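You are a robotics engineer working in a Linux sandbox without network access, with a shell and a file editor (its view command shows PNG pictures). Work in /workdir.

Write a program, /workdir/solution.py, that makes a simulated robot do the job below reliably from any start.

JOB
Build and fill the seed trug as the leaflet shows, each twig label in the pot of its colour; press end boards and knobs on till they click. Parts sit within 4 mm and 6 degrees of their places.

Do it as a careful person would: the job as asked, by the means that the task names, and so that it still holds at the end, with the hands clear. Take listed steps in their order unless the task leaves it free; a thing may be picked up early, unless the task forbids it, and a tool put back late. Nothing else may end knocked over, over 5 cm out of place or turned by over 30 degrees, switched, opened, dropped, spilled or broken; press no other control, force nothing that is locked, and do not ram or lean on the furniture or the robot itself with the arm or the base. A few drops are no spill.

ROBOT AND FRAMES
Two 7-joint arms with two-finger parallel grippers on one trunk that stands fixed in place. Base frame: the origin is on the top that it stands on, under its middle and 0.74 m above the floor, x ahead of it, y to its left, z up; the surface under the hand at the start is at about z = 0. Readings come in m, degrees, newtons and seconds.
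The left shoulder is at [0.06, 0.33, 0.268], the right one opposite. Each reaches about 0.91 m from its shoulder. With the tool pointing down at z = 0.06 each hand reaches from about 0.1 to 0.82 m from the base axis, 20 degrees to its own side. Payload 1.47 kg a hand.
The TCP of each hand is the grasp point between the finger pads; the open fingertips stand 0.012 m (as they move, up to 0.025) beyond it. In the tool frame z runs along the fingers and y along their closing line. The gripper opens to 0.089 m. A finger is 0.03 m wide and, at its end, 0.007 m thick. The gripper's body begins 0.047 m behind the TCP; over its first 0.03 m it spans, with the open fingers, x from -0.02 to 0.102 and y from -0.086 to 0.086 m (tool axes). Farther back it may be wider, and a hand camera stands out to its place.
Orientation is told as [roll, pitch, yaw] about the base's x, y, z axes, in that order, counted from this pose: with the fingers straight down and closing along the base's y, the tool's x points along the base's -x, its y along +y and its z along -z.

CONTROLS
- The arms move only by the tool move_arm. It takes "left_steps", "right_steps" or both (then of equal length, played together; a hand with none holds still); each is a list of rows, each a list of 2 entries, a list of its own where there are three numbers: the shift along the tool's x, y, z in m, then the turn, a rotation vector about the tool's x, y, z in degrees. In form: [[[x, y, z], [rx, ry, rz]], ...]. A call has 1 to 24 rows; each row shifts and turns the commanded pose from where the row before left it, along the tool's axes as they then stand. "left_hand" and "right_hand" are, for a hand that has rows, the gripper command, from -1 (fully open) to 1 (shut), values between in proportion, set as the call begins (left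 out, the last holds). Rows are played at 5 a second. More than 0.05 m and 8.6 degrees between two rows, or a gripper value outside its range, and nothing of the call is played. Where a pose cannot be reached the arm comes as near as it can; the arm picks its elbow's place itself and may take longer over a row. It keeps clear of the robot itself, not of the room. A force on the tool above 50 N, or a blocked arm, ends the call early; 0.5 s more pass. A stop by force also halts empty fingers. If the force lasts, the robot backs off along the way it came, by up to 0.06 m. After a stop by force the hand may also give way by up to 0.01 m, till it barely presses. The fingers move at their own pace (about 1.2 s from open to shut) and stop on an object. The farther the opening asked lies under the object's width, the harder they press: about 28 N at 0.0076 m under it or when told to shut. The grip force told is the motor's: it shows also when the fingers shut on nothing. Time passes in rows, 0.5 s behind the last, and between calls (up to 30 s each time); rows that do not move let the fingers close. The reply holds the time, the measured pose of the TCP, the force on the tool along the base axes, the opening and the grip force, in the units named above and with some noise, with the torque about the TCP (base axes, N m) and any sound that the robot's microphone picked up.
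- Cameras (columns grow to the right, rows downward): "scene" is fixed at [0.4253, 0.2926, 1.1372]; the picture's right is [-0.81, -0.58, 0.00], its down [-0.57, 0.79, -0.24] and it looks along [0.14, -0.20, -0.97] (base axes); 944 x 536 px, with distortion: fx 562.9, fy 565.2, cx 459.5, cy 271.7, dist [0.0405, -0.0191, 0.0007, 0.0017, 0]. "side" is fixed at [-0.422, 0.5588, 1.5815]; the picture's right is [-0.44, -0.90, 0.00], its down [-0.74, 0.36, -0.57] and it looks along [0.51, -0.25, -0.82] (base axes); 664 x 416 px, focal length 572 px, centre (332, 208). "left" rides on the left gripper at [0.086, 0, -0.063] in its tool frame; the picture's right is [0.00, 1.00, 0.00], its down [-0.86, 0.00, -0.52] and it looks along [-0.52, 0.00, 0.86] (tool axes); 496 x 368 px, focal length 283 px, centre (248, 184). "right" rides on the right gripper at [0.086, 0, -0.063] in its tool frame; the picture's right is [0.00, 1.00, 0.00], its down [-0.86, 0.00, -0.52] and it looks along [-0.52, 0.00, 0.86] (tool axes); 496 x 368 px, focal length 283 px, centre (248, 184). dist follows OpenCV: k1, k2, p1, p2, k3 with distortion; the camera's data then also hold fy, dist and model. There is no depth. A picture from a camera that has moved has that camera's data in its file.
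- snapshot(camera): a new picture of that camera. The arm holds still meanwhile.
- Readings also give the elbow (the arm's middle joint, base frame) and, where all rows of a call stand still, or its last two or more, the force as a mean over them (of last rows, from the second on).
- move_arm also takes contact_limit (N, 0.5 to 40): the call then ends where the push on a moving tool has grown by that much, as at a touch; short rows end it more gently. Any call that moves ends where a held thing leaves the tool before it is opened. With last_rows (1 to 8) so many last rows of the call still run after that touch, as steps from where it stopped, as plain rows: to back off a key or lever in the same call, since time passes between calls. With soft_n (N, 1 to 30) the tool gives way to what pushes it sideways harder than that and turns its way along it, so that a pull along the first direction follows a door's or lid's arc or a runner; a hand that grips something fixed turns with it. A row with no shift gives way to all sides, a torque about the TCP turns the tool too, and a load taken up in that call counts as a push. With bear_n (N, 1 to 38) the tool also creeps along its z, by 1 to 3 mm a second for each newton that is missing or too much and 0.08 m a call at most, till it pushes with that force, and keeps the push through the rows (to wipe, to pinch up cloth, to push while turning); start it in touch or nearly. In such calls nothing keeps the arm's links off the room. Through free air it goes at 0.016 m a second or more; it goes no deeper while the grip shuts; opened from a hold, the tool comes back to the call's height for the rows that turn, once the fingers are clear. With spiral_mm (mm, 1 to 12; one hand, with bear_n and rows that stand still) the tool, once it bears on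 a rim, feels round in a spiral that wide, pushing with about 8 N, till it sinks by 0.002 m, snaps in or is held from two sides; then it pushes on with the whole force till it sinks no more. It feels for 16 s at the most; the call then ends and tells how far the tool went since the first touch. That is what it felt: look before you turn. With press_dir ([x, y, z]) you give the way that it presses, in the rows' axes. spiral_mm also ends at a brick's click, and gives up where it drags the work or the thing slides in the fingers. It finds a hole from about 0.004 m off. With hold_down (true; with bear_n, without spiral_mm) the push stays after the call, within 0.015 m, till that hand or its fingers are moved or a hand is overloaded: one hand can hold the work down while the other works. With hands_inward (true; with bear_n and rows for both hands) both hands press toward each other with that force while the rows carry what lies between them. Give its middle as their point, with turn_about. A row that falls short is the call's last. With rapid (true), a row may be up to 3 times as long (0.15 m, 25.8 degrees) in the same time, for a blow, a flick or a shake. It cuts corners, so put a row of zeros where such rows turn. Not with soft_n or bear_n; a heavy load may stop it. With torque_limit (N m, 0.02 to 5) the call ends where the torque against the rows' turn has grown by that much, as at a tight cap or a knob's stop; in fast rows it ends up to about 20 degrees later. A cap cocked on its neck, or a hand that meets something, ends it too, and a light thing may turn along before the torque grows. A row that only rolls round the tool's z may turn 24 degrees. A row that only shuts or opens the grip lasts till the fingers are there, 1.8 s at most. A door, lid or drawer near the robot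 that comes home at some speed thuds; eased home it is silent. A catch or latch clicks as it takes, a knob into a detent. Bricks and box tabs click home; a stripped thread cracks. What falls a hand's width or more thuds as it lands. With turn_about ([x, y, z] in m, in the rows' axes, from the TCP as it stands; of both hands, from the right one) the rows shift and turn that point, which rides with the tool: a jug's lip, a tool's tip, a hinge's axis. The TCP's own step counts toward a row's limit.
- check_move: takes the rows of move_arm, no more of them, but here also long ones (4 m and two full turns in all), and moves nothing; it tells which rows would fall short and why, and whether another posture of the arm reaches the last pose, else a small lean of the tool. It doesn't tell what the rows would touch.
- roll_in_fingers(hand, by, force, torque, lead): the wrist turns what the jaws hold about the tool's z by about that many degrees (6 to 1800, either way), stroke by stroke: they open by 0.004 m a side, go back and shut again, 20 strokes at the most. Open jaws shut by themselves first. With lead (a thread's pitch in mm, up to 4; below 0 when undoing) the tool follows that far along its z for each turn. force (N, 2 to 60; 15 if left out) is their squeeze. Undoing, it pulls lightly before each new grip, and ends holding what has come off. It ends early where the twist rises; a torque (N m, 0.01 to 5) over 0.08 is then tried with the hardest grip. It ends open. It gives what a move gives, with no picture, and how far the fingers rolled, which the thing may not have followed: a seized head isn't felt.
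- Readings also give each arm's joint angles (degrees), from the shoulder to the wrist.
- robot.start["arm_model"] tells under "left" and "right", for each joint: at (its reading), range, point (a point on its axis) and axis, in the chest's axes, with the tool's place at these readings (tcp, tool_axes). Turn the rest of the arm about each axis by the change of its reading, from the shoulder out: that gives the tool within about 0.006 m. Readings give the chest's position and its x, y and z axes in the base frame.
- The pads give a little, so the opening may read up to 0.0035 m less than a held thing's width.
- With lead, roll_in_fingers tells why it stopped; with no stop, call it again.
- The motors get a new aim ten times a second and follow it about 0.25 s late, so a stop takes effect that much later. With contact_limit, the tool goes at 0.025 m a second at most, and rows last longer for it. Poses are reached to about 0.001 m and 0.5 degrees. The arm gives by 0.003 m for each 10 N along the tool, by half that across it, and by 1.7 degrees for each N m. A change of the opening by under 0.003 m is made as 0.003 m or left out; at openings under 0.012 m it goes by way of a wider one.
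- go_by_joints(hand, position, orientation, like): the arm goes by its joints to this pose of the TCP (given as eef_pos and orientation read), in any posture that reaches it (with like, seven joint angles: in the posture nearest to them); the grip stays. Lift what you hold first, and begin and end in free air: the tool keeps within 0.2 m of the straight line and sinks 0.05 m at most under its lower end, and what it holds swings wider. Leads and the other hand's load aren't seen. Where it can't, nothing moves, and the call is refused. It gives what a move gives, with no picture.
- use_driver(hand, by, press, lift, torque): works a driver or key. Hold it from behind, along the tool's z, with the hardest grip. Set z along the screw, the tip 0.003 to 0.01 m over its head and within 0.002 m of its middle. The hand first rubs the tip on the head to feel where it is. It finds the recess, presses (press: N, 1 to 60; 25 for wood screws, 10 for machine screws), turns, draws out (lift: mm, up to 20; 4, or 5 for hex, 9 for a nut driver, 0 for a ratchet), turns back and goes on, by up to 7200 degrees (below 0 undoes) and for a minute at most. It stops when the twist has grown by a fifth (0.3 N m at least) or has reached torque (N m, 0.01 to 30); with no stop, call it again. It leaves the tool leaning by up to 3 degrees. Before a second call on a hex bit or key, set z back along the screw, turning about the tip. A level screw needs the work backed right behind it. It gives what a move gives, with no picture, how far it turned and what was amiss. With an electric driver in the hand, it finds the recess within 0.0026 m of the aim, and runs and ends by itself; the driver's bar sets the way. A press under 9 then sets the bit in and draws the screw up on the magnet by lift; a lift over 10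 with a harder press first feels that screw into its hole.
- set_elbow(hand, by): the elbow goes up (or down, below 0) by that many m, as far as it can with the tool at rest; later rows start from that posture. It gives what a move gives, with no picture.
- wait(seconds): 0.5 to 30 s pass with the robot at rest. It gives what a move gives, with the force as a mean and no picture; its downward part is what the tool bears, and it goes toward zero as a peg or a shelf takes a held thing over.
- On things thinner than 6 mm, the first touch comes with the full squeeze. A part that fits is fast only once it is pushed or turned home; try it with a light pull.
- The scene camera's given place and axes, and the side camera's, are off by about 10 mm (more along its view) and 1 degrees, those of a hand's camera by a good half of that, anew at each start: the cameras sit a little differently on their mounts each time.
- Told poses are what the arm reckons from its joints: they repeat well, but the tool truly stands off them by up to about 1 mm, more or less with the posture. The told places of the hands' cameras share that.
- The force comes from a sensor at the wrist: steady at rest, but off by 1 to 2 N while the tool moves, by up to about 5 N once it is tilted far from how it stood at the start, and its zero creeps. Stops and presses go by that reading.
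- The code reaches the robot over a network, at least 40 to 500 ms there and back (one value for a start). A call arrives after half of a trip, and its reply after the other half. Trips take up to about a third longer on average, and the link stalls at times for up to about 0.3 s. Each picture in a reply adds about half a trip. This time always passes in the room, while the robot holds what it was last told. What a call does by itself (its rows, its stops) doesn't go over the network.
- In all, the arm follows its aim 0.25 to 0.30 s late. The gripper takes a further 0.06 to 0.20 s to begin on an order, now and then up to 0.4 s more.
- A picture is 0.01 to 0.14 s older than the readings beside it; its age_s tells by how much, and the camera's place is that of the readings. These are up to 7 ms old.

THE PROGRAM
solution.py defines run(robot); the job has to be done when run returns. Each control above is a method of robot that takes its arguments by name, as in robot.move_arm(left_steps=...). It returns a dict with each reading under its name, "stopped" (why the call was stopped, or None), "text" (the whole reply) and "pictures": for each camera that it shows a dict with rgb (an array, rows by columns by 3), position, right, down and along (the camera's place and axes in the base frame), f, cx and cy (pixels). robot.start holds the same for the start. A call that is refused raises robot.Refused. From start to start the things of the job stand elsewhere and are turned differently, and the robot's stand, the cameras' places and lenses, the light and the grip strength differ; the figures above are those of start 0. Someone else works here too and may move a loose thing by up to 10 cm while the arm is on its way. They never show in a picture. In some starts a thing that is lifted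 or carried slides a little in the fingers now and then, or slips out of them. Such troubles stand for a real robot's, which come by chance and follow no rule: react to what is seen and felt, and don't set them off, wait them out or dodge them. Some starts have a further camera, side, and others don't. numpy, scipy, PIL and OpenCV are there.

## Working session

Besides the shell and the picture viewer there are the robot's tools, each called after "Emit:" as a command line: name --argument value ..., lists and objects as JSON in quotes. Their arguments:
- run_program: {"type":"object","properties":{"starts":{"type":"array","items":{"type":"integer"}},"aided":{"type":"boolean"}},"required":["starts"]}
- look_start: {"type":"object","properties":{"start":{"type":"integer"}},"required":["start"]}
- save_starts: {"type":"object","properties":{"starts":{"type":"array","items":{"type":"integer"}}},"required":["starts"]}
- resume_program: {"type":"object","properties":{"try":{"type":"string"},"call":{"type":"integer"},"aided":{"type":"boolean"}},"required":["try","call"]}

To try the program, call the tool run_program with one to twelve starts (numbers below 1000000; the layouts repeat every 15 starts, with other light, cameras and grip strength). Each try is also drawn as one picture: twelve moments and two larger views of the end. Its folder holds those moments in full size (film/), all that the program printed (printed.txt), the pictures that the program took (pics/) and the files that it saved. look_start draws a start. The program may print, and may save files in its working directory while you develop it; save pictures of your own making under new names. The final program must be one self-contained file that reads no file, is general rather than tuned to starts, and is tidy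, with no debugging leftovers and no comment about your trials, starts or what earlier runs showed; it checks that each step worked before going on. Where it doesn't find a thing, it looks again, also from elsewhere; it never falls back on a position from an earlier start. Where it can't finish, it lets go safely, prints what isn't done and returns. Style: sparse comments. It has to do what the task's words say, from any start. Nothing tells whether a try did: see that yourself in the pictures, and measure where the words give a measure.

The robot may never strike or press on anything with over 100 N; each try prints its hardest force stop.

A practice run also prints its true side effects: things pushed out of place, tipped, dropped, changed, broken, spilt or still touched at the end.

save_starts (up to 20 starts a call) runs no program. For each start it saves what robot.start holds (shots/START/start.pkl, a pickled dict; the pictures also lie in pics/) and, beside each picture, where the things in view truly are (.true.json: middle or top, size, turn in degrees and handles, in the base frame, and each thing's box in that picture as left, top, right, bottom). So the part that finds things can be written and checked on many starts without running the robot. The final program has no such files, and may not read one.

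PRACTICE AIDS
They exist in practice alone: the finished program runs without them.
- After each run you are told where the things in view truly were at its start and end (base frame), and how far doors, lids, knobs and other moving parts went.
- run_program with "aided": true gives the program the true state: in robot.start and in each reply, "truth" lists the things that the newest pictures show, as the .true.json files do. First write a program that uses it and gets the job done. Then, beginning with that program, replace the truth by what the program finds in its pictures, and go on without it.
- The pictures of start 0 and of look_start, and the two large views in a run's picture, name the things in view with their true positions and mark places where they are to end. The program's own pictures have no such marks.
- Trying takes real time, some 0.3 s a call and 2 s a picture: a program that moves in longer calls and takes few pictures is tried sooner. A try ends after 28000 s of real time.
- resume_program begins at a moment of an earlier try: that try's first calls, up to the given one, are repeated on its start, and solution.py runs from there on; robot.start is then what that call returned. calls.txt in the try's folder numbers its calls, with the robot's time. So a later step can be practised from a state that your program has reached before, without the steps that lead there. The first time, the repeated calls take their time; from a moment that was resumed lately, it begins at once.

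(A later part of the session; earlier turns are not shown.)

```bash
cd /workdir && cat src/70_grips.py
```

```text
# ---------------------------------------------------------------- choosing a grip

HEIGHTS = np.array([0, 0.008, 0.02, 0.035, 0.05, 0.07, 0.095, 0.125, 0.16, 0.2, 0.25])
TILTS = (0, 10, -10, 20, -20, 30, -30, 40, -40, 50, -50, 60, -60)


class Grasp:
    """A way to hold a part: the tool's pose in the part's frame, and the openings (given in mm) round it.

    With a lean the tool comes a little askew, and the part rights itself between the pads as they shut.
    """

    def __init__(self, point, pad, width, tilt, cost=0.0, yaw=0.0, spare=16.0, lean=0.0):
        self.width, self.wide, self.loose = width * MM, (width + spare) * MM, (width + 9) * MM
        tips = flat(*np.multiply(point, MM), yaw) @ FINGERS_DOWN @ turn("y", tilt) @ shift(z=pad * MM)
        back = shift(z=-tip_reach(self.width))
        self.pose = tips @ back
        self.entry = raised(tips, (self.wide / 2 + 0.002) * abs(np.sin(np.radians(lean)))) @ turn("x", lean) @ back
        self.cost = cost + abs(tilt) / 20 + abs(lean) / 2


def off_table(height, pad, tilt):
    return max(height, 1.8 + pad * np.cos(np.radians(tilt)) + 15.3 * abs(np.sin(np.radians(tilt))))


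def from_the_side(z, height, width, yaw=0.0, spare=16.0):
    """Grasps for a part that lies on its side with its axis this high, to be stood up with a level tool."""
    return [Grasp((0, 0, z), min(6, height - 1.5 - 15.3 * np.sin(np.radians(slant))), width, side * (90 - slant),
                  slant / 8, yaw, spare) for slant in (0, 10, 18) for side in (1, -1)]


PLATE_WEBS = ((0, 0, 0, 29, 0), (66, 0, 0, 29, 1.5), (-66, 0, 0, 29, 1.5),
              *[(x, y, 90, 25, 1.5) for x in (33, -33) for y in (35, -35)])
PLATE_DIPS = (*[(tilt, z, 0) for tilt in (0, 8, 15, 20) for z in (-4, -1.5)], (30, 0.4, 5.5), (40, 2.6, 9.3),
              (0, 1, 0), (10, 3.6, 0), (20, 6.1, 5), (30, 8.6, 7))
GRASPS = {
    END: [Grasp((0, 0, z), 10, 10, tilt, (z - 87) / 20) for z in (87, 93, 99) for tilt in TILTS[:9]]
    + from_the_side(130, 5, 8, 90),
    SLAT: [Grasp((x, 0, 34 - pad), pad, 8, tilt, abs(x) / 30 + (9 - pad) / 2)
           for x in range(-96, 97, 12) for pad in (9, 5) for tilt in TILTS[:9] if not tilt or not x % 24],
    PLATE: [Grasp(apply(flat(x, y, z, yaw), (-lead * side, 0, 0)), 0, width, tilt * side, cost + (z + 4) / 3, yaw, 34)
            for x, y, yaw, width, cost in PLATE_WEBS for tilt, z, lead in PLATE_DIPS for side in {1, -1 if tilt else 1}],
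    HANDLE: [Grasp((x, 0, off_table(0, 5, tilt)), 5, 22, tilt, abs(x) / 30, spare=20 - abs(lean) * 0.7, lean=lean)
             for x in (0, 25, -25, 50, -50, 75, -75, 95, -95) for tilt in TILTS[:9]
             for lean in (0, 7, -7, 11, -11, 15, -15) if abs(tilt) < 15 or not lean],
    POT: [Grasp((0, 0, 43), 6, 46.5, tilt, (16 - spare) / 4, spare=spare) for tilt in TILTS for spare in (16, 9)],
    LABEL: [Grasp((0, 0, 78), 9, 9, tilt, spare=15) for tilt in TILTS] + from_the_side(69, 4.5, 9),
    KNOB: [Grasp((0, 0, off_table(10, 6, tilt)), 6, 19.5, tilt, (20 - spare) / 8, spare=spare)
           for tilt in TILTS for spare in (20, 9)] + from_the_side(18, 9.7, 19.5),
}
PUSHES = {shape: [Grasp((0, 0, top), 0, 0, tilt, spare=0) for tilt in (0, 7, -7, 14, -14, 21, -21)]
          for shape, top in ((END, 136), (KNOB, 22))}
GRASPS = {shape: sorted(grasps, key=lambda grasp: grasp.cost) for shape, grasps in GRASPS.items()}
RISE = {END: 0.095, SLAT: 0.07, PLATE: 0.07, HANDLE: 0.05, POT: 0.07, LABEL: 0.07, KNOB: 0.05}


class Stand:
    """A tool pose at which a part is taken or left, with the pose straight above it from which the tool comes."""

    def __init__(self, part, tools, postures, cost):
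        self.part, self.cost = part, cost
        self.tool, self.above, self.joints, self.joints_above = tools[0], tools[-1], postures[0], postures[-1]
        self.rise = self.above[2, 3] - self.tool[2, 3]


class Access:
    """The stands from which the hands can take a thing at a pose, or leave it there."""

    def __init__(self, thing, pose, obstacles, taking=False, grace=0.0, flipped=False):
        self.thing, self.shape, self.taking, self.grace, self.flipped = thing, thing.shape, taking, grace, flipped
        self.obstacles = obstacles.grown(-grace)
        self.poses = np.array([pose @ turn("z", yaw) for yaw in range(0, 360, thing.shape.repeat or 4)])
        self.stands = functools.cache(lambda hand, grasp: list(self.search(hand, grasp)))

    def open_to(self, hands):
        return any(self.stands(hand, grasp) for grasp in GRASPS[self.shape] for hand in hands)

    def search(self, hand, grasp):
        entry, opening = (grasp.entry, grasp.wide) if self.taking else (grasp.pose, grasp.loose)
        opened, carried = hand_boxes(opening), self.shape.boxes.at(inverse(entry))
        fingers, other = opened + finger_boxes(grasp.width), hand.other.body(hand.other.parked).grown(-self.grace)
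        poses = self.poses[room(fingers, self.poses @ entry, Boxes()) > 0.0005 - self.grace]
        poses = poses[gaps_at(fingers, poses @ entry, self.obstacles, 0.002) > 0.0012]
        if not len(poses):
            return
        postures, fine = hand.arm.solve(poses @ entry, hand.arm.flipped_guess(poses @ entry) if self.flipped else None)
        fine = np.flatnonzero(fine & (hand.robot_room(postures, opened, other) > 0.008))
        for k in fine[::len(fine) // 20 + 1]:
            column = np.array([raised(poses[k] @ entry, height) for height in HEIGHTS])
            gap = gaps_at(fingers, column, self.obstacles, 0.015)
            joints, fine = hand.arm.solve(column, postures[k] if self.flipped else None)
            elbow_room = np.minimum(hand.robot_room(joints, opened, other), hand.arm_room(joints, self.obstacles))
            fine &= (gap > 0.0012) & (elbow_room > 0.008) & (abs(joints[:, 6] - joints[0, 6]) < 90)
            clear = np.minimum(gap, room(carried, column, self.obstacles, 0.015)).clip(None, 0.012)
            clear *= (HEIGHTS >= RISE[self.shape]) & np.logical_and.accumulate(fine)
            way = slice(clear.argmax() + 1)
            tight = (3 * ramp(gap[way].min(), 0.007, 0.001) + 2 * ramp(clear.max(), 0.012, 0.006)
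                     + 3 * ramp(elbow_room[way].min(), 0.025, 0.008))
            strain = (ramp(joints[way, 3].min(), 60, 25) + 2 * ramp(joints[way, 3].max(), 150, 165)
                      + ramp(abs(joints[0, 6]), 130, 210))
            dislike = hand.dislike(joints[way][-1])
            if clear.max() > 0.006 and dislike < 12:
                yield Stand(poses[k], column[way], joints[way], tight + strain + dislike)


class Plan:
    def __init__(self, thing, hand, grasp, take, leave):
        self.thing, self.hand, self.grasp, self.take = thing, hand, grasp, take
        turning = abs(take.joints - leave.joints).max() + abs(take.joints - hand.joints).max()
        self.cost = grasp.cost + take.cost + leave.cost + turning / 400


def cheapest(options):
    return min(filter(None, options), key=lambda option: option.cost, default=None)


def best_plan(hands, source, target):
    """The best hand and grasp to bring a thing from one pose to another, or None."""
    best = None
    for grasp in GRASPS[source.shape]:
        if best and grasp.cost > best.cost - 0.4:
            break
        best = cheapest([best] + [Plan(source.thing, hand, grasp, take, leave) for hand in hands
                                  for take in source.stands(hand, grasp) for leave in target.stands(hand, grasp)])
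    return best
```

```bash
cd /workdir && cat src/80_job.py
```

```text
# ---------------------------------------------------------------- the job

GATES = {END: [0.019], SLAT: [0.042], PLATE: [0.125, 0.026], POT: [0.032], LABEL: [0.043], HANDLE: [0.028],
         KNOB: [0.016]}
SEATED = {END: 0.004, SLAT: 0.003, PLATE: 0.003, POT: 0.004, LABEL: 0.008, HANDLE: 0.003, KNOB: 0.005}


class Awkward(Trouble):
    """A part cannot be put in as it is held."""


class Place:
    """Where a part is to go: a seat in the frame of what will carry it, or a pose on the table."""

    def __init__(self, shape, carrier, seat, colour=""):
        self.shape, self.carrier, self.seat, self.colour = shape, carrier, seat, colour
        self.gates = GATES[shape] if carrier else [0.015]
        self.thing = None
        self.loose = bool(carrier) and carrier.shape is FLOOR and shape in PUSHES

    def __str__(self):
        return f"{self.colour} {self.shape.name}".strip()

    @property
    def pose(self):
        return self.carrier.pose @ self.seat if self.carrier else self.seat

    def fits(self, thing):
        pose = nearest_turn(self.pose, thing.shape, thing.pose)
        off = np.linalg.norm(apply(pose, thing.shape.heart) - apply(thing.pose, thing.shape.heart))
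        leeway = 1.6 if thing.shape is LABEL else 1.0
        return off < 0.0035 * leeway and angle_between(pose, thing.pose) < 5 * leeway


def leaflet_steps(floor, pots):
    return [*[Place(END, floor, flat(x, 0, 0.014, 90)) for x in (-0.105, 0.105)],
            *[Place(SLAT, floor, shift(0, y, 0.0155)) for y in (0.0702, -0.0702)],
            Place(PLATE, floor, shift(z=0.032)),
            *[Place(POT, floor, shift(x * MM, y * MM, 0.014), colour) for colour, (x, y) in POT_PLACES.items()],
            *[Place(LABEL, pots[colour], shift(z=0.012), colour) for colour in POT_PLACES],
            Place(HANDLE, floor, shift(z=0.126)),
            *[Place(KNOB, floor, shift(x, 0, 0.138)) for x in (-0.105, 0.105)]]


class Job:
    def __init__(self, robot):
        self.bench = Bench(robot)
        self.steps = []

    def prepare(self):
        """Surveys the table; the trug's back is the side that faces the leaflet, or away from the robot."""
        bench = self.bench
        bench.survey()
        floor = bench.all_of(FLOOR)[0]
        back = bench.all_of(LEAFLET)[0].pose[:3, 1] + [1, 0, 0]
        if floor.pose[:3, 1] @ back < 0:
            floor.move(floor.pose @ turn("z", 180))
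        self.steps = leaflet_steps(floor, {pot.colour: pot for pot in bench.all_of(POT)})

    # ------------------------------------------------------------ planning

    def resting_places(self, thing, *further):
        """Places at which a part can be put down for a while, the handiest first."""
        bench, shape = self.bench, thing.shape
        yield from (Place(shape, rack, seat) for rack, seat in bench.free_seats(shape))
        for hand in bench.hands:
            if not hand.held:
                hand.park()
        spots, bare = bench.picture().bare_table()
        obstacles = join([bench.obstacles(thing), MAST, *[hand.arm.column for hand in bench.hands]])
        for rest in [rest for rest in RESTS[shape] if shape is not PLATE or not rest[2, 3]] + list(further):
            yaws = range(0, 360, 30) if shape.repeat or lean_of(rest) > 1 else [0]
            poses = np.array([flat(*spot, yaw) @ rest for spot in spots[bare > 0.035][::23] for yaw in yaws])
            points = shape.edges["point"][:60] @ poses[:, :3, :3].transpose(0, 2, 1) + poses[:, None, :3, 3]
            cells = np.rint((points[..., :2] - spots[0, :2]) / 0.005).astype(int) @ [1, len(np.unique(spots[:, 0]))]
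            margin = bare[cells.clip(0, len(bare) - 1)].min(1)
            poses, margin = poses[margin > 0.015], margin[margin > 0.015]
            reach = np.min([np.linalg.norm(poses[:, :2, 3] - hand.arm.shoulder[:2], axis=1) for hand in bench.hands], 0)
            costs = (abs(reach - 0.5) + 0.2 * np.linalg.norm(poses[:, :3, 3] - thing.pose[:3, 3], axis=1)
                     - 3 * np.minimum(margin, 0.06) + 0.05 * CHANCE.random(len(poses)))
            for pose in poses[np.argsort(costs)[:60]]:
                if gaps_at(shape.boxes, pose, obstacles, 0.02)[0] > 0.012:
                    yield Place(shape, None, pose)

    def access(self, thing, pose=None):
        """How a thing can be left at a pose, or taken where it is."""
        obstacles = self.bench.obstacles(thing)
        if pose is not None:
            return Access(thing, pose, obstacles)
        access = Access(thing, thing.pose, obstacles, True)
        return access if access.open_to(self.bench.hands) else Access(thing, thing.pose, obstacles, True, flipped=True)

    def stopover(self, source, target):
        """A plan that brings a thing to where it is handier for the target, or more upright; and that place."""
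        hands, thing = self.bench.hands, source.thing
        if source.open_to(hands):
            for stop in self.resting_places(thing):
                plan = best_plan(hands, source, self.access(thing, stop.pose))
                if plan and (lean_of(thing.pose) - 45 > lean_of(stop.pose) > 45
                             or best_plan(hands, Access(thing, stop.pose, target.obstacles, True), target)):
                    return plan, stop
        return None

    def plan_for(self, things, place):
        """The best plan to bring one of the things to the place, or else to a stopover; and where it leads."""
        pairs = [(self.access(thing), self.access(thing, place.pose)) for thing in things]
        plan = cheapest(best_plan(self.bench.hands, *pair) for pair in pairs)
        move = (plan, place) if plan else next(filter(None, (self.stopover(*pair) for pair in pairs)), None)
        if not move:
            raise Trouble(f"no way to take the {place}")
        return move

    def stand_for(self, hand, place):
        """Where the hand has to be to leave its part at the place as it holds it now, broadside to the other hand."""
        def cost(stand):
            broadside = abs(stand.tool[:2, 1] @ unit((hand.other.arm.shoulder * [0, 1, 0] - stand.tool[:3, 3] / 2)[:2]))
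            return stand.cost + abs(stand.joints - hand.joints).max() / 400 - 0.8 * broadside

        for grace in (0.0, 0.002):
            access = Access(hand.held, place.pose, self.bench.obstacles(hand.held), grace=grace)
            stands = access.stands(hand, hand.grasp_as_held())
            if stands:
                return min(stands, key=cost)
        return None

    # ------------------------------------------------------------ taking

    def confirm(self, hand, thing):
        """Makes sure by the hand's own camera that the thing is where the hand is heading."""
        bench, believed = self.bench, thing.pose
        view, whole = bench.picture(hand), thing.carrier or thing
        if whole not in bench.notice([view]):
            bench.lose(whole)
        elif not bench.place_by_sight(thing, [view], NUDGED):
            bench.lose(thing)
        if bench.lost or apart(thing.pose, believed) > 0.006:
            raise Trouble(f"the {thing} is not where it was")

    def reach_down(self, hand, thing, grasp, stand):
        """Comes down on a thing, with a look from above and another from just over it; returns the tool's goal."""
        def goal():
            return nearest_turn(thing.pose, thing.shape, stand.part) @ grasp.entry

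        hand.set_opening(grasp.wide)
        hand.approach(stand)
        self.confirm(hand, thing)
        top = thing.boxes().corners()[..., 2].max()
        over = np.clip(top + 0.008 - finger_boxes(grasp.wide).at(goal()).bottom().min(), 0.008, stand.rise * 0.8)
        way = straight(hand.pose, raised(goal(), stand.rise * 0.9), 0.01)
        touched = hand.follow(way + straight(way[-1], raised(goal(), over), 0.005), contact_limit=4)
        if not touched:
            self.confirm(hand, thing)
            way = straight(hand.pose, raised(goal(), over * 0.8), 0.005)
            touched = hand.follow(way + straight(way[-1], goal(), 0.003), contact_limit=3)
        if not hand.is_at(goal(), 0.002 if touched else 0.005):
            hand.failed.append(stand.joints_above)
            raise Trouble(f"the fingers did not get to the {thing}")
        return goal()

    def pick(self, plan):
        hand, thing, grasp = plan.hand, plan.thing, plan.grasp
        hand.arrive(self.reach_down(hand, thing, grasp, plan.take), 0.0013)
        hand.set_opening(0.0)
        if abs(hand.opening - grasp.width + MM) > 0.004:
            hand.set_opening(grasp.wide)
            self.bench.lose(thing)
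            raise Trouble(f"the fingers missed the {thing}")
        thing.move(nearest_turn(thing.pose, thing.shape, plan.take.part))
        hand.take(thing, grasp)
        hand.withdraw()
        self.sight_held(hand)

    # ------------------------------------------------------------ putting

    def post_watcher(self, hand, place, stand):
        """Brings the other hand's camera to where it sees the held part go in; returns the hands that see it."""
        thing, bench = hand.held, self.bench
        poses = [raised(stand.part, height) for height in place.gates]
        points = np.concatenate([apply(pose, thing.shape.edges["point"][:60]) for pose in poses])
        others = hand.body() + hand.body(stand.joints)

        def broadside(lenses):
            sight = unit(lenses[:, :3, 3] - points.mean(0))
            return 0.25 + abs(sight @ stand.tool[:3, 1])

        watcher = bench.go_to_look(bench.viewpoints(hand.other, points, (0.17, 0.22, 0.28, 0.36), (20, 32, 45, 58),
                                                    broadside, others, [thing]))
        return [watcher, hand] if watcher else [hand]

    def sight_held(self, hand, eyes=None, carrier=None):
        """Measures how the part sits in the fingers, and where it is against what is to carry it."""
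        thing, bench = hand.held, self.bench
        views = [bench.picture(one) for one in eyes or [hand]]
        if carrier and carrier not in bench.notice(views):
            bench.lose(carrier)
            raise Trouble(f"the {carrier} is not where it was")
        hand.sight_load(views)
        if carrier:
            fit(views, {thing: hand.grip_slack(), carrier: NUDGED}, bench.things, (2.5, 1.5), axes={thing: hand.pose})
            hand.grip = inverse(hand.pose) @ thing.pose
        return views

    def tool_for(self, hand, place, height=0.0):
        thing = hand.held
        return nearest_turn(raised(place.pose, height), thing.shape, thing.pose) @ inverse(hand.grip)

    def line_up(self, hand, place, gate, eyes):
        """Brings the held part by sight to a height right over its seat."""
        for _ in range(4):
            self.sight_held(hand, eyes, place.carrier)
            goal = self.tool_for(hand, place, gate)
            aside = np.linalg.norm((goal - hand.pose)[:2, 3]) + angle_between(hand.pose, goal) / 600
            off = np.hypot(aside, (goal - hand.pose)[2, 3])
            if aside > 0.012:
                raise Trouble(f"the {hand.held} is no longer over its place")
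            if off > 0.0012:
                level = raised(goal, max(hand.pose[2, 3] - goal[2, 3], 0) * 0.8)
                way = straight(hand.pose, level, 0.005) if off > 0.01 else [hand.pose]
                hand.follow(way + straight(way[-1], goal, 0.005), contact_limit=6)
            if off < 0.004:
                break

    def height(self, hand, place):
        return hand.held.pose[2, 3] - place.pose[2, 3]

    def lower(self, hand, place, height, enough):
        """Lowers the held part to a height over its seat, feeling round for the way in if it catches."""
        for catches in range(3):
            step = 0.002 if self.height(hand, place) - height < 0.05 else 0.004
            goal = raised(hand.pose, height - self.height(hand, place)) if catches else self.tool_for(hand, place, height)
            hand.glide(goal, step, contact_limit=5)
            if self.height(hand, place) > enough and catches < 2:
                hand.bear(9, spiral=3 * catches)
            if self.height(hand, place) <= enough:
                return True
        return False

    def insert(self, hand, place, eyes):
        gates = place.gates
        stages = [(gate, below, below + 0.004) for gate, below in zip(gates, gates[1:])]
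        stages.append((gates[-1], -0.003, SEATED[place.shape]))
        for _ in range(3):
            for gate, below, enough in stages:
                if self.height(hand, place) > gate - 0.004:
                    self.line_up(hand, place, gate, eyes)
                if not self.lower(hand, place, below, enough):
                    break
            else:
                return
            hand.glide(raised(hand.pose, gate + 0.002 - self.height(hand, place)), 0.005)
        raise Awkward(f"the {hand.held} does not go in")

    def press(self, hand, forces):
        """Bears down ever harder till there is a click."""
        clicks = self.bench.clicks
        for force in forces:
            if self.bench.clicks == clicks:
                hand.bear(force)

    def check(self, place, views):
        """Looks whether a part that was let go sits in its place, from further sides while there is doubt."""
        bench, thing = self.bench, place.thing
        slack = {thing: SETTLED, **({place.carrier: NUDGED} if place.carrier else {})}
        for heights, enough in ((None, 0.45), ((30, 45), 0.4), ((60, 75), 0.3)):
            if heights:
                with contextlib.suppress(Barred):
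                    views = [*views, bench.look_at(outline_points(thing), (0.2, 0.26, 0.34), heights, but=[thing])]
            thing.move(nearest_turn(place.pose, thing.shape, thing.pose))
            fit(views, slack, bench.things, (6, 4, 2.5, 1.5))
            shows = support(views, [thing], bench.things)[0] > enough
            if shows and place.fits(thing):
                return thing.move(nearest_turn(place.pose, thing.shape, thing.pose))
        place.thing = None
        if not shows:
            bench.lose(thing)
        raise Trouble(f"the {thing} does not sit right")

    def put(self, hand, place):
        thing, bench = hand.held, self.bench
        stand = self.stand_for(hand, place)
        if not stand:
            raise Awkward(f"the {thing} cannot be put in as it is held")
        hand.approach(stand)
        eyes = self.post_watcher(hand, place, stand)
        clicks = bench.clicks
        self.insert(hand, place, eyes)
        if place.loose:
            self.press(hand, (12, 17, 21, 25) if bench.clicks == clicks else ())
            place.loose = bench.clicks == clicks
        hand.held, place.thing = None, thing
        thing.rest_on(place.carrier)
        thing.move(nearest_turn(place.pose, thing.shape, thing.pose))
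        hand.set_opening(hand.grasp.loose)
        hand.withdraw()
        self.check(place, [bench.picture(one) for one in eyes])

    def set_down(self, hand):
        """Puts the held part down anywhere, at worst just as it hangs in the fingers."""
        lowest = (hand.held.boxes() + finger_boxes(hand.grasp.loose).at(hand.pose)).bottom().min()
        for place in self.resting_places(hand.held, shift(*-hand.held.pose[:2, 3], 0.002 - lowest) @ hand.held.pose):
            if self.stand_for(hand, place):
                return self.put(hand, place)
        raise Trouble(f"no place to put the {hand.held} down")

    def push_home(self, place):
        """Presses on a part's top with shut fingers till it clicks."""
        bench, thing = self.bench, place.thing
        access = self.access(thing)
        plan = cheapest(Plan(thing, hand, push, stand, stand) for hand in bench.hands for push in PUSHES[thing.shape]
                        for stand in access.stands(hand, push))
        if not plan:
            raise Trouble(f"no way to press the {thing}")
        hand, clicks = plan.hand, bench.clicks
        hand.set_opening(0.0)
        hand.approach(plan.take)
        hand.glide(raised(plan.take.tool, 0.008), 0.005, contact_limit=5)
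        hand.glide(raised(plan.take.tool, -0.006), 0.002, contact_limit=5)
        self.press(hand, (14, 20, 26, 32, 38))
        place.loose = bench.clicks == clicks
        hand.withdraw()
        if place.loose:
            raise Trouble(f"the {thing} did not click")

    # ------------------------------------------------------------ the steps

    def recover(self, place):
        """Gets the hands into the clear and finds what has gone astray."""
        for hand in self.bench.hands:
            hand.withdraw()
        for thing in list(self.bench.lost):
            self.bench.locate(thing, [(place.carrier, place.seat)] * (thing.shape is place.shape))

    def advance(self, place, things):
        """Makes the next move toward having a part fast in its place."""
        holder = next((hand for hand in self.bench.hands if hand.held), None)
        if place.thing:
            self.push_home(place)
        elif holder:
            try:
                self.put(holder, place)
            except Awkward as trouble:
                print(f"{place}: {trouble}")
                self.set_down(holder)
        elif any(map(place.fits, things)):
            place.thing = next(filter(place.fits, things))
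            place.thing.rest_on(place.carrier)
        else:
            plan, stop = self.plan_for(things, place)
            self.pick(plan)
            if stop is not place:
                self.put(plan.hand, stop)

    def parts_for(self, place):
        done = [step.thing for step in self.steps]
        return [thing for thing in self.bench.things + self.bench.lost
                if thing.shape is place.shape and thing.colour == place.colour and thing not in done]

    def mount(self, place, things):
        """Gets one of the things into the place, whatever goes wrong on the way."""
        for _ in range(16):
            try:
                self.recover(place)
                self.advance(place, things)
            except Trouble as trouble:
                print(f"{place}: {trouble}")
            if place.thing and not place.loose:
                return
        raise Trouble(f"gave up on the {place}")

    def fetch_early(self):
        """Brings nearer what could not be reached past the half-built trug."""
        bench = self.bench
        for k, place in enumerate(self.steps):
            gone = [thing for step in self.steps[:k + 1] for thing in bench.all_of(step.shape)]
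            later = join([bench.obstacles(*gone), *[step.shape.boxes.at(step.pose) for step in self.steps[:k]]])
            for thing in self.parts_for(place):
                if not Access(thing, thing.pose, later, True).open_to(bench.hands):
                    move = self.stopover(self.access(thing), Access(thing, place.pose, later))
                    if move:
                        self.mount(move[1], [thing])

    def inspect(self):
        """Looks the finished trug over from two sides."""
        bench, floor = self.bench, self.bench.all_of(FLOOR)[0]
        points, parts = outline_points(*floor.with_load()), floor.with_load()
        views = [bench.look_at(points, (0.27, 0.34, 0.42), (35, 45, 55), but=parts,
                               merit=lambda lenses: 1.2 + lenses[:, :3, 2] @ floor.pose[:3, 1] * side)
                 for side in (1, -1)]
        bench.notice(views)
        for place in self.steps:
            try:
                self.check(place, views)
            except Trouble as trouble:
                print(f"{place}: {trouble}")

    def undone(self):
        return [place for place in self.steps if not place.thing or place.loose]

    def build(self):
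        self.prepare()
        self.fetch_early()
        for _ in range(3):
            for place in self.undone():
                self.mount(place, self.parts_for(place))
            self.inspect()
            if not self.undone():
                break

    def finish(self):
        """Puts down what is still held and takes the hands away."""
        for hand in self.bench.hands:
            with contextlib.suppress(Trouble):
                if hand.held:
                    self.set_down(hand)
        for hand in self.bench.hands * 2:
            with contextlib.suppress(Trouble):
                hand.park()


def run(robot):
    job = Job(robot)
    try:
        job.build()
    except Trouble as trouble:
        print(f"Stopped: {trouble}.")
    job.finish()
    if not job.steps:
        print("Not done: no part of the trug is built.")
    elif job.undone():
        print("Not done: " + ", ".join(map(str, job.undone())) + ".")
    else:
        print("The trug is built and filled.")
```

```bash
cd /workdir && cat ed.py dev/drop.py dev/cfg.py && cat lab.py && cat dev/00_log.py dev/exp.py && cat t_sim.py
```

```text
def sub(f,a,b,n=1):
    import glob
    f=glob.glob(f'/workdir/src/{f}*')[0] if f[0].isdigit() else f
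    s=open(f).read(); assert a in s,(f,a); assert n==0 or s.count(a)==n,(f,a,s.count(a)); open(f,'w').write(s.replace(a,b))
def span(f,a,b,new):
    """replace from the start of a up to the start of b"""
    import glob
    f=glob.glob(f'/workdir/src/{f}*')[0] if f[0].isdigit() else f
    s=open(f).read(); i=s.index(a); j=s.index(b,i+1) if b else len(s); open(f,'w').write(s[:i]+new+s[j:])

def _layout(robot):
    fl=[t for t in (robot.start['truth']['things'] if isinstance(robot.start['truth'],dict) else robot.start['truth']) if t['name']=='trug floor']
    return min(range(15),key=lambda n:np.hypot(*np.subtract(FLOORS[n],fl[0]['centre'][:2]))) if fl else -1
_pick=_Job.pick; _count={}; _rng=np.random.default_rng(int(_time.time()*1e3)%100000)
def _pick2(s,plan):
    _pick(s,plan); t,h=plan.thing,plan.hand
    if not hasattr(s,'cfg'): s.cfg=DROPS.get(_layout(s.bench.robot),{})
    if getattr(t,'was',0): return
    t.was=1; _count[t.shape]=n=_count.get(t.shape,0)+1; tilt=s.cfg.get((t.shape,n))
    if tilt is None: return
    a=_rng.uniform(0,2*np.pi); ax=np.array([np.cos(a),np.sin(a),0]) if t.shape not in (END,SLAT) else t.pose[:3,0]*_rng.choice([-1,1])
    P=raised(plan.take.tool,_rng.uniform(.04,.06)); P[:3,:3]=Rotation.from_rotvec(ax*np.radians(tilt)).as_matrix()@P[:3,:3]
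    h.glide(P,contact_limit=5); h.held=None; h.set_opening(h.opening+.03); h.way_out=plan.take.above[2,3]; s.bench.lose(t)
    raise Trouble(f'DROPPED {t} tilt {tilt}')
_Job.pick=_pick2
_steps=leaflet_steps
def leaflet_steps(*a):
    cfg=DROPS.get(_layout(_J[0].bench.robot),{}); return _steps(*a)[:cfg.get('stop')]
_L={(LABEL,1):0,(LABEL,3):25,(LABEL,5):10,(KNOB,1):40,(KNOB,2):0,(POT,2):20}
DROPS={0:_L,1:_L,6:{(END,1):0,(END,2):12,'stop':2},9:{(END,1):10,(END,2):25,'stop':2},4:{(SLAT,1):0,(SLAT,2):20,'stop':4},10:{(SLAT,1):10,(SLAT,2):0,'stop':4}}
import sys,time,json,glob,pickle,os
exec(open('/workdir/main.py').read()); exec(open('/workdir/dev/00_log.py').read())
from PIL import Image
from tools import load_cam,sheet
ST0=pickle.load(open('/workdir/shots/0/start.pkl','rb'))
def body_of(st,q=None):
    out=[MAST]
    for h in HANDS:
        arm=Arm(st['arm_model'][h],st['chest position'])
        j=st[h+'_joint angles'] if q is None else q[h]
        out+=arm.links(j)+[arm.column,hand_boxes(FULL_OPENING).at(arm.tool(j))]
    return join(out)
def draw(view,things,S=1.0,crop=None,gamma=0.75,body=False):
    im=cv2.resize((255*(view.rgb/255)**gamma).astype(np.uint8),None,fx=S,fy=S,interpolation=cv2.INTER_CUBIC)
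    if body:
        m=cv2.resize(view.free_of(view.body),im.shape[1::-1],interpolation=cv2.INTER_NEAREST)
        im[cv2.morphologyEx(m,cv2.MORPH_GRADIENT,np.ones((2,2)))>0]=(255,255,0)
    for t in things:
        e,o=view.visible_edges(t,solids(things,t))
        for u,k in zip((view.project(e['point'])+.5)*S-.5,o):
            cv2.circle(im,(int(round(u[0])),int(round(u[1]))),int(S>=1.9),(255,0,255) if k else (0,255,255),-1)
    if crop: im=im[max(0,int(crop[1]*S)):int(crop[3]*S),max(0,int(crop[0]*S)):int(crop[2]*S)]
    return im
class Run:
    """Replays the pictures of a run offline."""
    class Refused(Exception): pass
    def __init__(s,name):
        s.dir=glob.glob(f'/workdir/runs/{name}*')[0]; s.snaps,s.final=pickle.load(open(s.dir+'/snaps.pkl','rb')); s.start=ST0
        s.files=sorted(f for f in glob.glob(s.dir+'/pics/*.png') if not os.path.basename(f).startswith('000'))
        s.files.sort(key=lambda f:int(os.path.basename(f).split('_')[0])); s.calls=sorted(s.snaps); s.files=s.files[-len(s.calls):]; s.bench=Bench(s)
    def snapshot(s,camera): return {'pictures':{camera:load_cam(s.files[s.calls.index(s.call)])}}
    def view(s,call,world=None):
        s.call=call; name,d=s.snaps[call]; b=s.bench
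        if world!='keep': _thaw(b,d if world is None else s.final if world=='final' else s.snaps[world][1])
        b.state=d['state']
        return _pic(b,next((h for h in b.hands if h.name==name),None))
def residuals(pairs,things,round_=False,reach=2.5):
    """pairs: (view,thing). Prints the median outward miss (mm) of each edge."""
    G={}
    for v,t in pairs:
        e,o=v.visible_edges(t,solids(things,t))
        if not len(e): continue
        px,n,w=v.match(e,o,reach); d=np.linalg.norm(e['point']-v.eye,axis=1)
        m=((px-v.project(e['point']))*n).sum(1)*d/v.lens[0,0]*1e3; l=placed(e,inverse(t.pose))
        for q,al,f,oo,mm,ww,dd in zip(l['point']*1e3,l['along'],l['faces'],o,m,w,d):
            if ww<.3 or dd>.4: continue
            if round_: key=('ring' if abs(al[2])<.01 else 'side',round(float(q[2]),1),round(float(np.hypot(*q[:2])),1),'out' if oo else 'in')
            else: key=tuple('*' if abs(a)>.1 else str(round(abs(x) if i<2 else x,1)) for i,(x,a) in enumerate(zip(q,al)))+('out' if oo else 'in',)
            G.setdefault(key,[]).append(mm)
    for k in sorted(G):
        if len(G[k])>=10: print(k,len(G[k]),'%.2f ±%.2f'%(np.median(G[k]),1.5*np.median(abs(G[k]-np.median(G[k])))),end=' ; ')
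    print()
__all__=[k for k in list(globals()) if not k.startswith('__')]


# ======== development only
import time as _time, pickle as _pickle, traceback as _tb
_T0=_time.time()
def pz(p): return '(%.1f %.1f %.1f y%.1f l%.1f)'%(*(p[:3,3]*1e3),yaw_of(p),lean_of(p))
def dz(a,b):
    d=untwist(inverse(a)@b); return '[%.1f %.1f %.1f | %.1f %.1f %.1f]'%(*(d[:3]*1e3),*np.degrees(d[3:]))
_LOG=[]; _TRUTH={}
def offsets(upto=10**9):
    """latest true offsets (mm, floor frame) of the parts that are near a seat"""
    last={}; fl=None
    for c in sorted(_TRUTH):
        if c>upto: break
        fl=next((t for t in _TRUTH[c] if t[0]=='trug floor'),fl)
        if not fl: continue
        F=inverse(flat(*fl[1][:2],0,fl[2]))
        for n,p,yaw,tilt in _TRUTH[c]:
            key=next((k for k in ('end board','slat','plate','thumb pot','label','handle','knob') if k in n and 'rack' not in n and 'holder' not in n),None)
            if not key or p is None: continue
            seats={'end board':[(x,0,74.5) for x in(105,-105)],'slat':[(0,y,32.5) for y in(70.2,-70.2)],'plate':[(0,0,35)],'thumb pot':[(*q,37) for q in POT_PLACES.values()],'label':[(*q,70) for q in POT_PLACES.values()],'handle':[(0,0,132)],'knob':[(x,0,148) for x in(105,-105)]}[key]
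            d=apply(F,p)*1e3-np.array(seats); k=np.linalg.norm(d,axis=1).argmin()
            if np.linalg.norm(d[k])<15: last[key,k]=(c,n,d[k],tilt)
    return last
def verdict():
    L=offsets()
    if not L: return
    o=[]
    for key in ('end board','slat','plate','thumb pot','label','handle','knob'):
        V=[v for (k,_),v in L.items() if k==key]
        o.append('%s x%d'%(key[-5:].strip(),len(V))+(' %.1f/%.0f'%(max(np.linalg.norm(v[2]) for v in V),max(v[3] or 0 for v in V)) if V else ''))
    print('TRUE',', '.join(o))
def log(*a):
    _LOG.append('%3d %s'%(Spy.calls,' '.join(map(str,a))))
    if len(_LOG)%20==0: flush()
def flush(): open('log.txt','w').write('\n'.join(_LOG)+'\n')
class Spy:
    calls=0; pics=[]
    def __init__(s,r): s.r=r; s.start=r.start; s.Refused=r.Refused
    def __getattr__(s,m):
        def f(**k):
            Spy.calls+=1
            try: o=getattr(s.r,m)(**k)
            except s.Refused as e: log('REFUSED',m,e); raise
            if m=='snapshot':
                T=o.get('truth') or []; T=T['things'] if isinstance(T,dict) else T
                _TRUTH[Spy.calls]=[(t['name'],t.get('centre') or t.get('top'),t.get('yaw'),t.get('tilt')) for t in T]; return o
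            h=k.get('hand') or ('left' if 'left_steps' in k else 'right')
            if m=='check_move': log('check',o['text']); return o
            extra=[l for l in o['text'].split('\n') if not l.startswith(('left_','right_','time','chest','left joints','right joints','stops so'))]
            log('  .',m[:4],h[0],len(k.get(h+'_steps',[])),' '.join(f'{a[:5]}={b:.2g}' for a,b in k.items() if isinstance(b,(int,float))),'t%.0f'%o['time'],
                (np.array(o[h+'_eef_pos'])*1e3).round(1).tolist(),'F',o[h+'_ft_force'],'w%.1f'%(o[h+'_grip_width']*1e3),'q',np.round(o[h+'_joint angles']).astype(int).tolist(),'miss%.0f'%abs(np.subtract(k['like'],o[h+'_joint angles'])).max() if 'like' in k else '',' | '.join(extra).replace('the force on the tool changed by as much as was asked; the commanded pose now lies on the row\'s line, as far along as the tool got','TOUCH')[:300])
            return o
        return f
def _draw(view,things,S=2):
    im=cv2.resize((255*(view.rgb/255)**.75).astype(np.uint8),None,fx=S,fy=S,interpolation=cv2.INTER_CUBIC)
    for t in things:
        e,o=view.visible_edges(t,solids(things,t))
        for u,k in zip((view.project(e['point'])+.5)*S-.5,o):
            cv2.circle(im,(int(round(u[0])),int(round(u[1]))),1,(255,0,255) if k else (0,255,255),-1)
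    return im
def _freeze(bench):
    return dict(things=[(t.shape.name,t.pose,t.colour,bench.things.index(t.carrier) if t.carrier in bench.things else -1,t.tints) for t in bench.things],
        cams={h.name:(h.camera.pose,h.camera.table) for h in bench.hands}|{'scene':(bench.scene.pose,bench.scene.table)},
        held={h.name:(bench.things.index(h.held),h.grip,h.held_width) for h in bench.hands if h.held},grasps={h.name:dict(vars(h.grasp)) for h in bench.hands if h.held},berth=bench.berth,
        state={k:v for k,v in bench.state.items() if k not in('pictures','truth','text')})
def _thaw(bench,d):
    shapes={s.name:s for s in (FLOOR,END,SLAT,PLATE,HANDLE,POT,LABEL,KNOB,END_RACK,SLAT_RACK,HOLDER,LEAFLET)}
    bench.things=[Thing(shapes[n],p) for n,p,*_ in d['things']]
    for t,(n,p,c,k,ti) in zip(bench.things,d['things']):
        t.colour,t.tints=c,list(ti)
        if k>=0: t.rest_on(bench.things[k])
    for h in bench.hands:
        h.camera.pose,h.camera.table=d['cams'][h.name]
        h.held=None
        if h.name in d['held']: k,h.grip,h.held_width=d['held'][h.name]; h.held=bench.things[k]
        if h.name in d.get('grasps',{}): h.grasp=Grasp.__new__(Grasp); vars(h.grasp).update(d['grasps'][h.name])
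    bench.scene.pose,bench.scene.table=d['cams']['scene']; bench.berth=d['berth']
_SNAPS={}
_pic=Bench.picture
def _picture(self,hand=None):
    v=_pic(self,hand); v.call=Spy.calls; v.name=hand.name if hand else 'scene'
    _SNAPS[Spy.calls]=(v.name,_freeze(self)); log('PIC',v.name); return v
Bench.picture=_picture
def _wrap(cls,name,show):
    f=getattr(cls,name)
    def g(self,*a,**k):
        t=_time.process_time(); r=f(self,*a,**k); m=show(self,r,*a,**k)
        if m: log(name,m,'cpu%.1f'%(_time.process_time()-t))
        return r
    setattr(cls,name,g)
_wrap(Bench,'find_again',lambda s,r,t,*a,**k:f'{t} {r} {pz(t.pose)}')
_wrap(Bench,'take_stock',lambda s,r,*v:s.missing() and 'missing '+str([m.name for m in s.missing()]))
_wrap(Bench,'calibrate',lambda s,r,v:f'{bool(r)} '+' '.join(dz(np.eye(4),c.pose) for c in [h.camera for h in s.hands]+[s.scene])+' nudges '+' '.join(dz(np.eye(4),x.nudge) for x in r or []))
_wrap(Hand,'route',lambda s,r,g,t:t and r is None and 'NONE')
_wrap(Hand,'explore',lambda s,r,*a:f'{r and len(r)}')
def dump(bench):
    flush(); _pickle.dump(_TRUTH,open('truth.pkl','wb')); _pickle.dump((_SNAPS,_freeze(bench)),open('snaps.pkl','wb'))
    print('real %.0f s cpu %.0f s'%(_time.time()-_T0,_time.process_time()))
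_wrap(Bench,'adjust',lambda s,r,v:' '.join(dz(np.eye(4),c.pose) for c in [h.camera for h in s.hands]+[s.scene])+' sup '+' '.join('%.2f'%support([x],s.things,s.things)[0] for x in v))
_wrap(Bench,'make_sure_of',lambda s,r,sh:f'{sh.name} {pz(s.all_of(sh)[0].pose)}')
_sh=Job.sight_held
def _sh2(s,hand,eyes=None,carrier=None):
    f=carrier.pose if carrier else None;v=_sh(s,hand,eyes,carrier);T=s.bench.things
    log('HELD',hand.held,'slide',dz(np.eye(4),hand.grip@hand.grasp.pose),'sup',[np.round(support([x],[hand.held],T),2).tolist() for x in v],*(['carrier',dz(f,carrier.pose),[np.round(support([x],carrier.with_load(),T),2).tolist() for x in v]] if carrier else []));return v
Job.sight_held=_sh2
_wrap(Job,'plan_for',lambda s,r,t,p:f'{r[0].thing} {r[0].hand.name} tilt {180-lean_of(r[0].grasp.pose):.0f} cost {r[0].cost:.1f} {pz(r[0].thing.pose)} '+('' if r[1] is p else 'VIA '+pz(r[1].pose)))
_wrap(Job,'post_watcher',lambda s,r,*a:len(r)<2 and 'NOWATCH')
_wrap(Job,'insert',lambda s,r,h,p,e:'LEFT '+dz(s.tool_for(h,p),h.pose))
_wrap(Bench,'spot',lambda s,r,t,*a:f'{t} '+' '.join('%.2f %s'%(x[0],pz(x[1])) for x in r[:3]))
_wrap(Bench,'bears_out',lambda s,r,t,v:f'{t} {r} {pz(t.pose)}')
_fits=Place.fits
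def _fits2(s,t):
    r=_fits(s,t)
    if apart(s.pose,t.pose)<.03: log('FITS',t,r,dz(nearest_turn(s.pose,t.shape,t.pose),t.pose))
    return r
Place.fits=_fits2
_print=print
def _say(*a):
    log('SAY',*a)
    if a!=_say.last: _print(Spy.calls,*a)
    _say.last=a
_say.last=None
_run=run; _Job=Job; _J=[]
def Job(r):
    _J.append(_Job(r)); return _J[0]
_wrap(_Job,'prepare',lambda s,r:_pickle.dump(_freeze(s.bench),open('world.pkl','wb')))
_wrap(_Job,'inspect',lambda s,r:'done')
def run(robot):
    try:
        _run(Spy(robot)); _J[0].bench.picture(); verdict()
    except Exception: print(_tb.format_exc()[-700:])
    dump(_J[0].bench)
"""kinematic simulation of the job on a surveyed world (no pictures, no contact)"""
import lab
from t_map import *
G=vars(lab); _thaw=lab._thaw
class Fake:
    class Refused(Exception): pass
    def __init__(s):
        s.st={k:v for k,v in ST0.items() if k!='pictures'}; s.start=s.st; s.q={}; s.w={}; s.P={}; s.t=0; s.worst=[]; s.n=0
    def setup(s,b):
        s.b=b; s.h={h.name:h for h in b.hands}
        for h in b.hands: s.put(h.name,h.parked.copy()); s.st[h.name+'_grip_width']=FULL_OPENING
    def put(s,n,q,P=None):
        P=s.h[n].arm.tool(q)[0] if P is None else P; s.P[n]=P; R=P@inverse(FINGERS_DOWN)
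        s.st.update({n+'_joint angles':list(q),n+'_eef_pos':P[:3,3].tolist(),n+'_orientation':Rotation.from_matrix(R[:3,:3]).as_euler('xyz',degrees=True).tolist(),'stopped':None,'text':''})
    def go_by_joints(s,hand,like,**k):
        s.t+=.85+abs(np.subtract(like,s.st[hand+'_joint angles'])).max()/52; s.n+=1; s.put(hand,np.array(like)); return s.st
    def move_arm(s,**k):
        n='left' if 'left_steps' in k else 'right'; P=s.P[n]; h=s.h[n]; s.n+=1
        for a,r in k[n+'_steps']:
            assert np.linalg.norm(a)<.05 and np.linalg.norm(r)<8.6
            P=P@twist([*a,*np.radians(r)]); s.t+=.2
        q,f=h.arm.solve(P,np.array(s.st[n+'_joint angles']))
        if not f[0]: log('IKFAIL',pz(P),q.round())
        s.put(n,q[0],P)
        if n+'_hand' in k:
            w=(1-k[n+'_hand'])/2*FULL_OPENING; s.st[n+'_grip_width']=max(w,s.closing if w==0 else 0)
        if k.get('bear_n',0)>20: s.st['text']='snap'
        return s.st
class FV:
    def __init__(s,b): s.b=b
    def bare_table(s):
        spots=grid(*TABLE,0.005); ok=(abs(spots[:,1])<.39)&(spots[:,0]<.98); ok&=~(s.b.taken()+s.b.body()).hide(np.array([.42,.29,1.14]),spots+[0,0,.001])
        ok=np.pad(ok.reshape(len(np.unique(spots[:,1])),-1).astype(np.uint8),1); return spots,.005*cv2.distanceTransform(ok,cv2.DIST_L2,5)[1:-1,1:-1].ravel()
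def simulate(n,prep=None,only=None):
    r=Fake(); j=Job(r); b=j.bench; _thaw(b,pickle.load(open(f'worlds/{n}.pkl','rb'))); r.setup(b); b.survey=lambda:None; j.prepare()
    b.picture=lambda h=None:FV(b); j.confirm=j.sight_held=j.check=lambda *a:None
    pk=j.pick
    def pick(p): r.closing=p.grasp.width; pk(p)
    j.pick=pick; G['_LOG'].clear(); t0=time.time()
    try:
        if prep: prep(j)
        else: j.fetch_early()
        for st in j.steps if only is None else only(j): j.mount(st,j.parts_for(st))
        for h in b.hands: h.park()
    except Trouble as e: log('SAY END',e)
    return j,r,list(G['_LOG']),time.time()-t0
G['flush']=lambda:None; G['print']=lambda *a:log('SAY',*a)
def report(n,L,r,dt):
    o=[]
    for l in L:
        w=l.split()
        if w[1]=='plan_for':
            m=l.split(' tilt ')[1].split()
            if float(m[2])>5 or 'VIA' in l: o.append(l[13:].split(' (')[0].replace('tilt ','t').replace('cost ','c')+(' VIA'+l.split('VIA')[1][:14] if 'VIA' in l else ''))
        elif 'SAY' in l or 'explore' in l or 'NOWATCH' in l or 'IKFAIL' in l: o.append(l[4:].upper())
    o=[k if n==1 else f'{k} x{n}' for k,n in __import__('collections').Counter(o).items()]
    sys.stdout.write(f'{n}: {r.n} calls {r.t:.0f}s robot, {dt:.0f}s cpu | '+'; '.join(o)[:420]+'\n'); sys.stdout.flush()
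if __name__=='__main__':
    for n in map(int,sys.argv[1:]):
        j,r,L,dt=simulate(n); report(n,L,r,dt)
```

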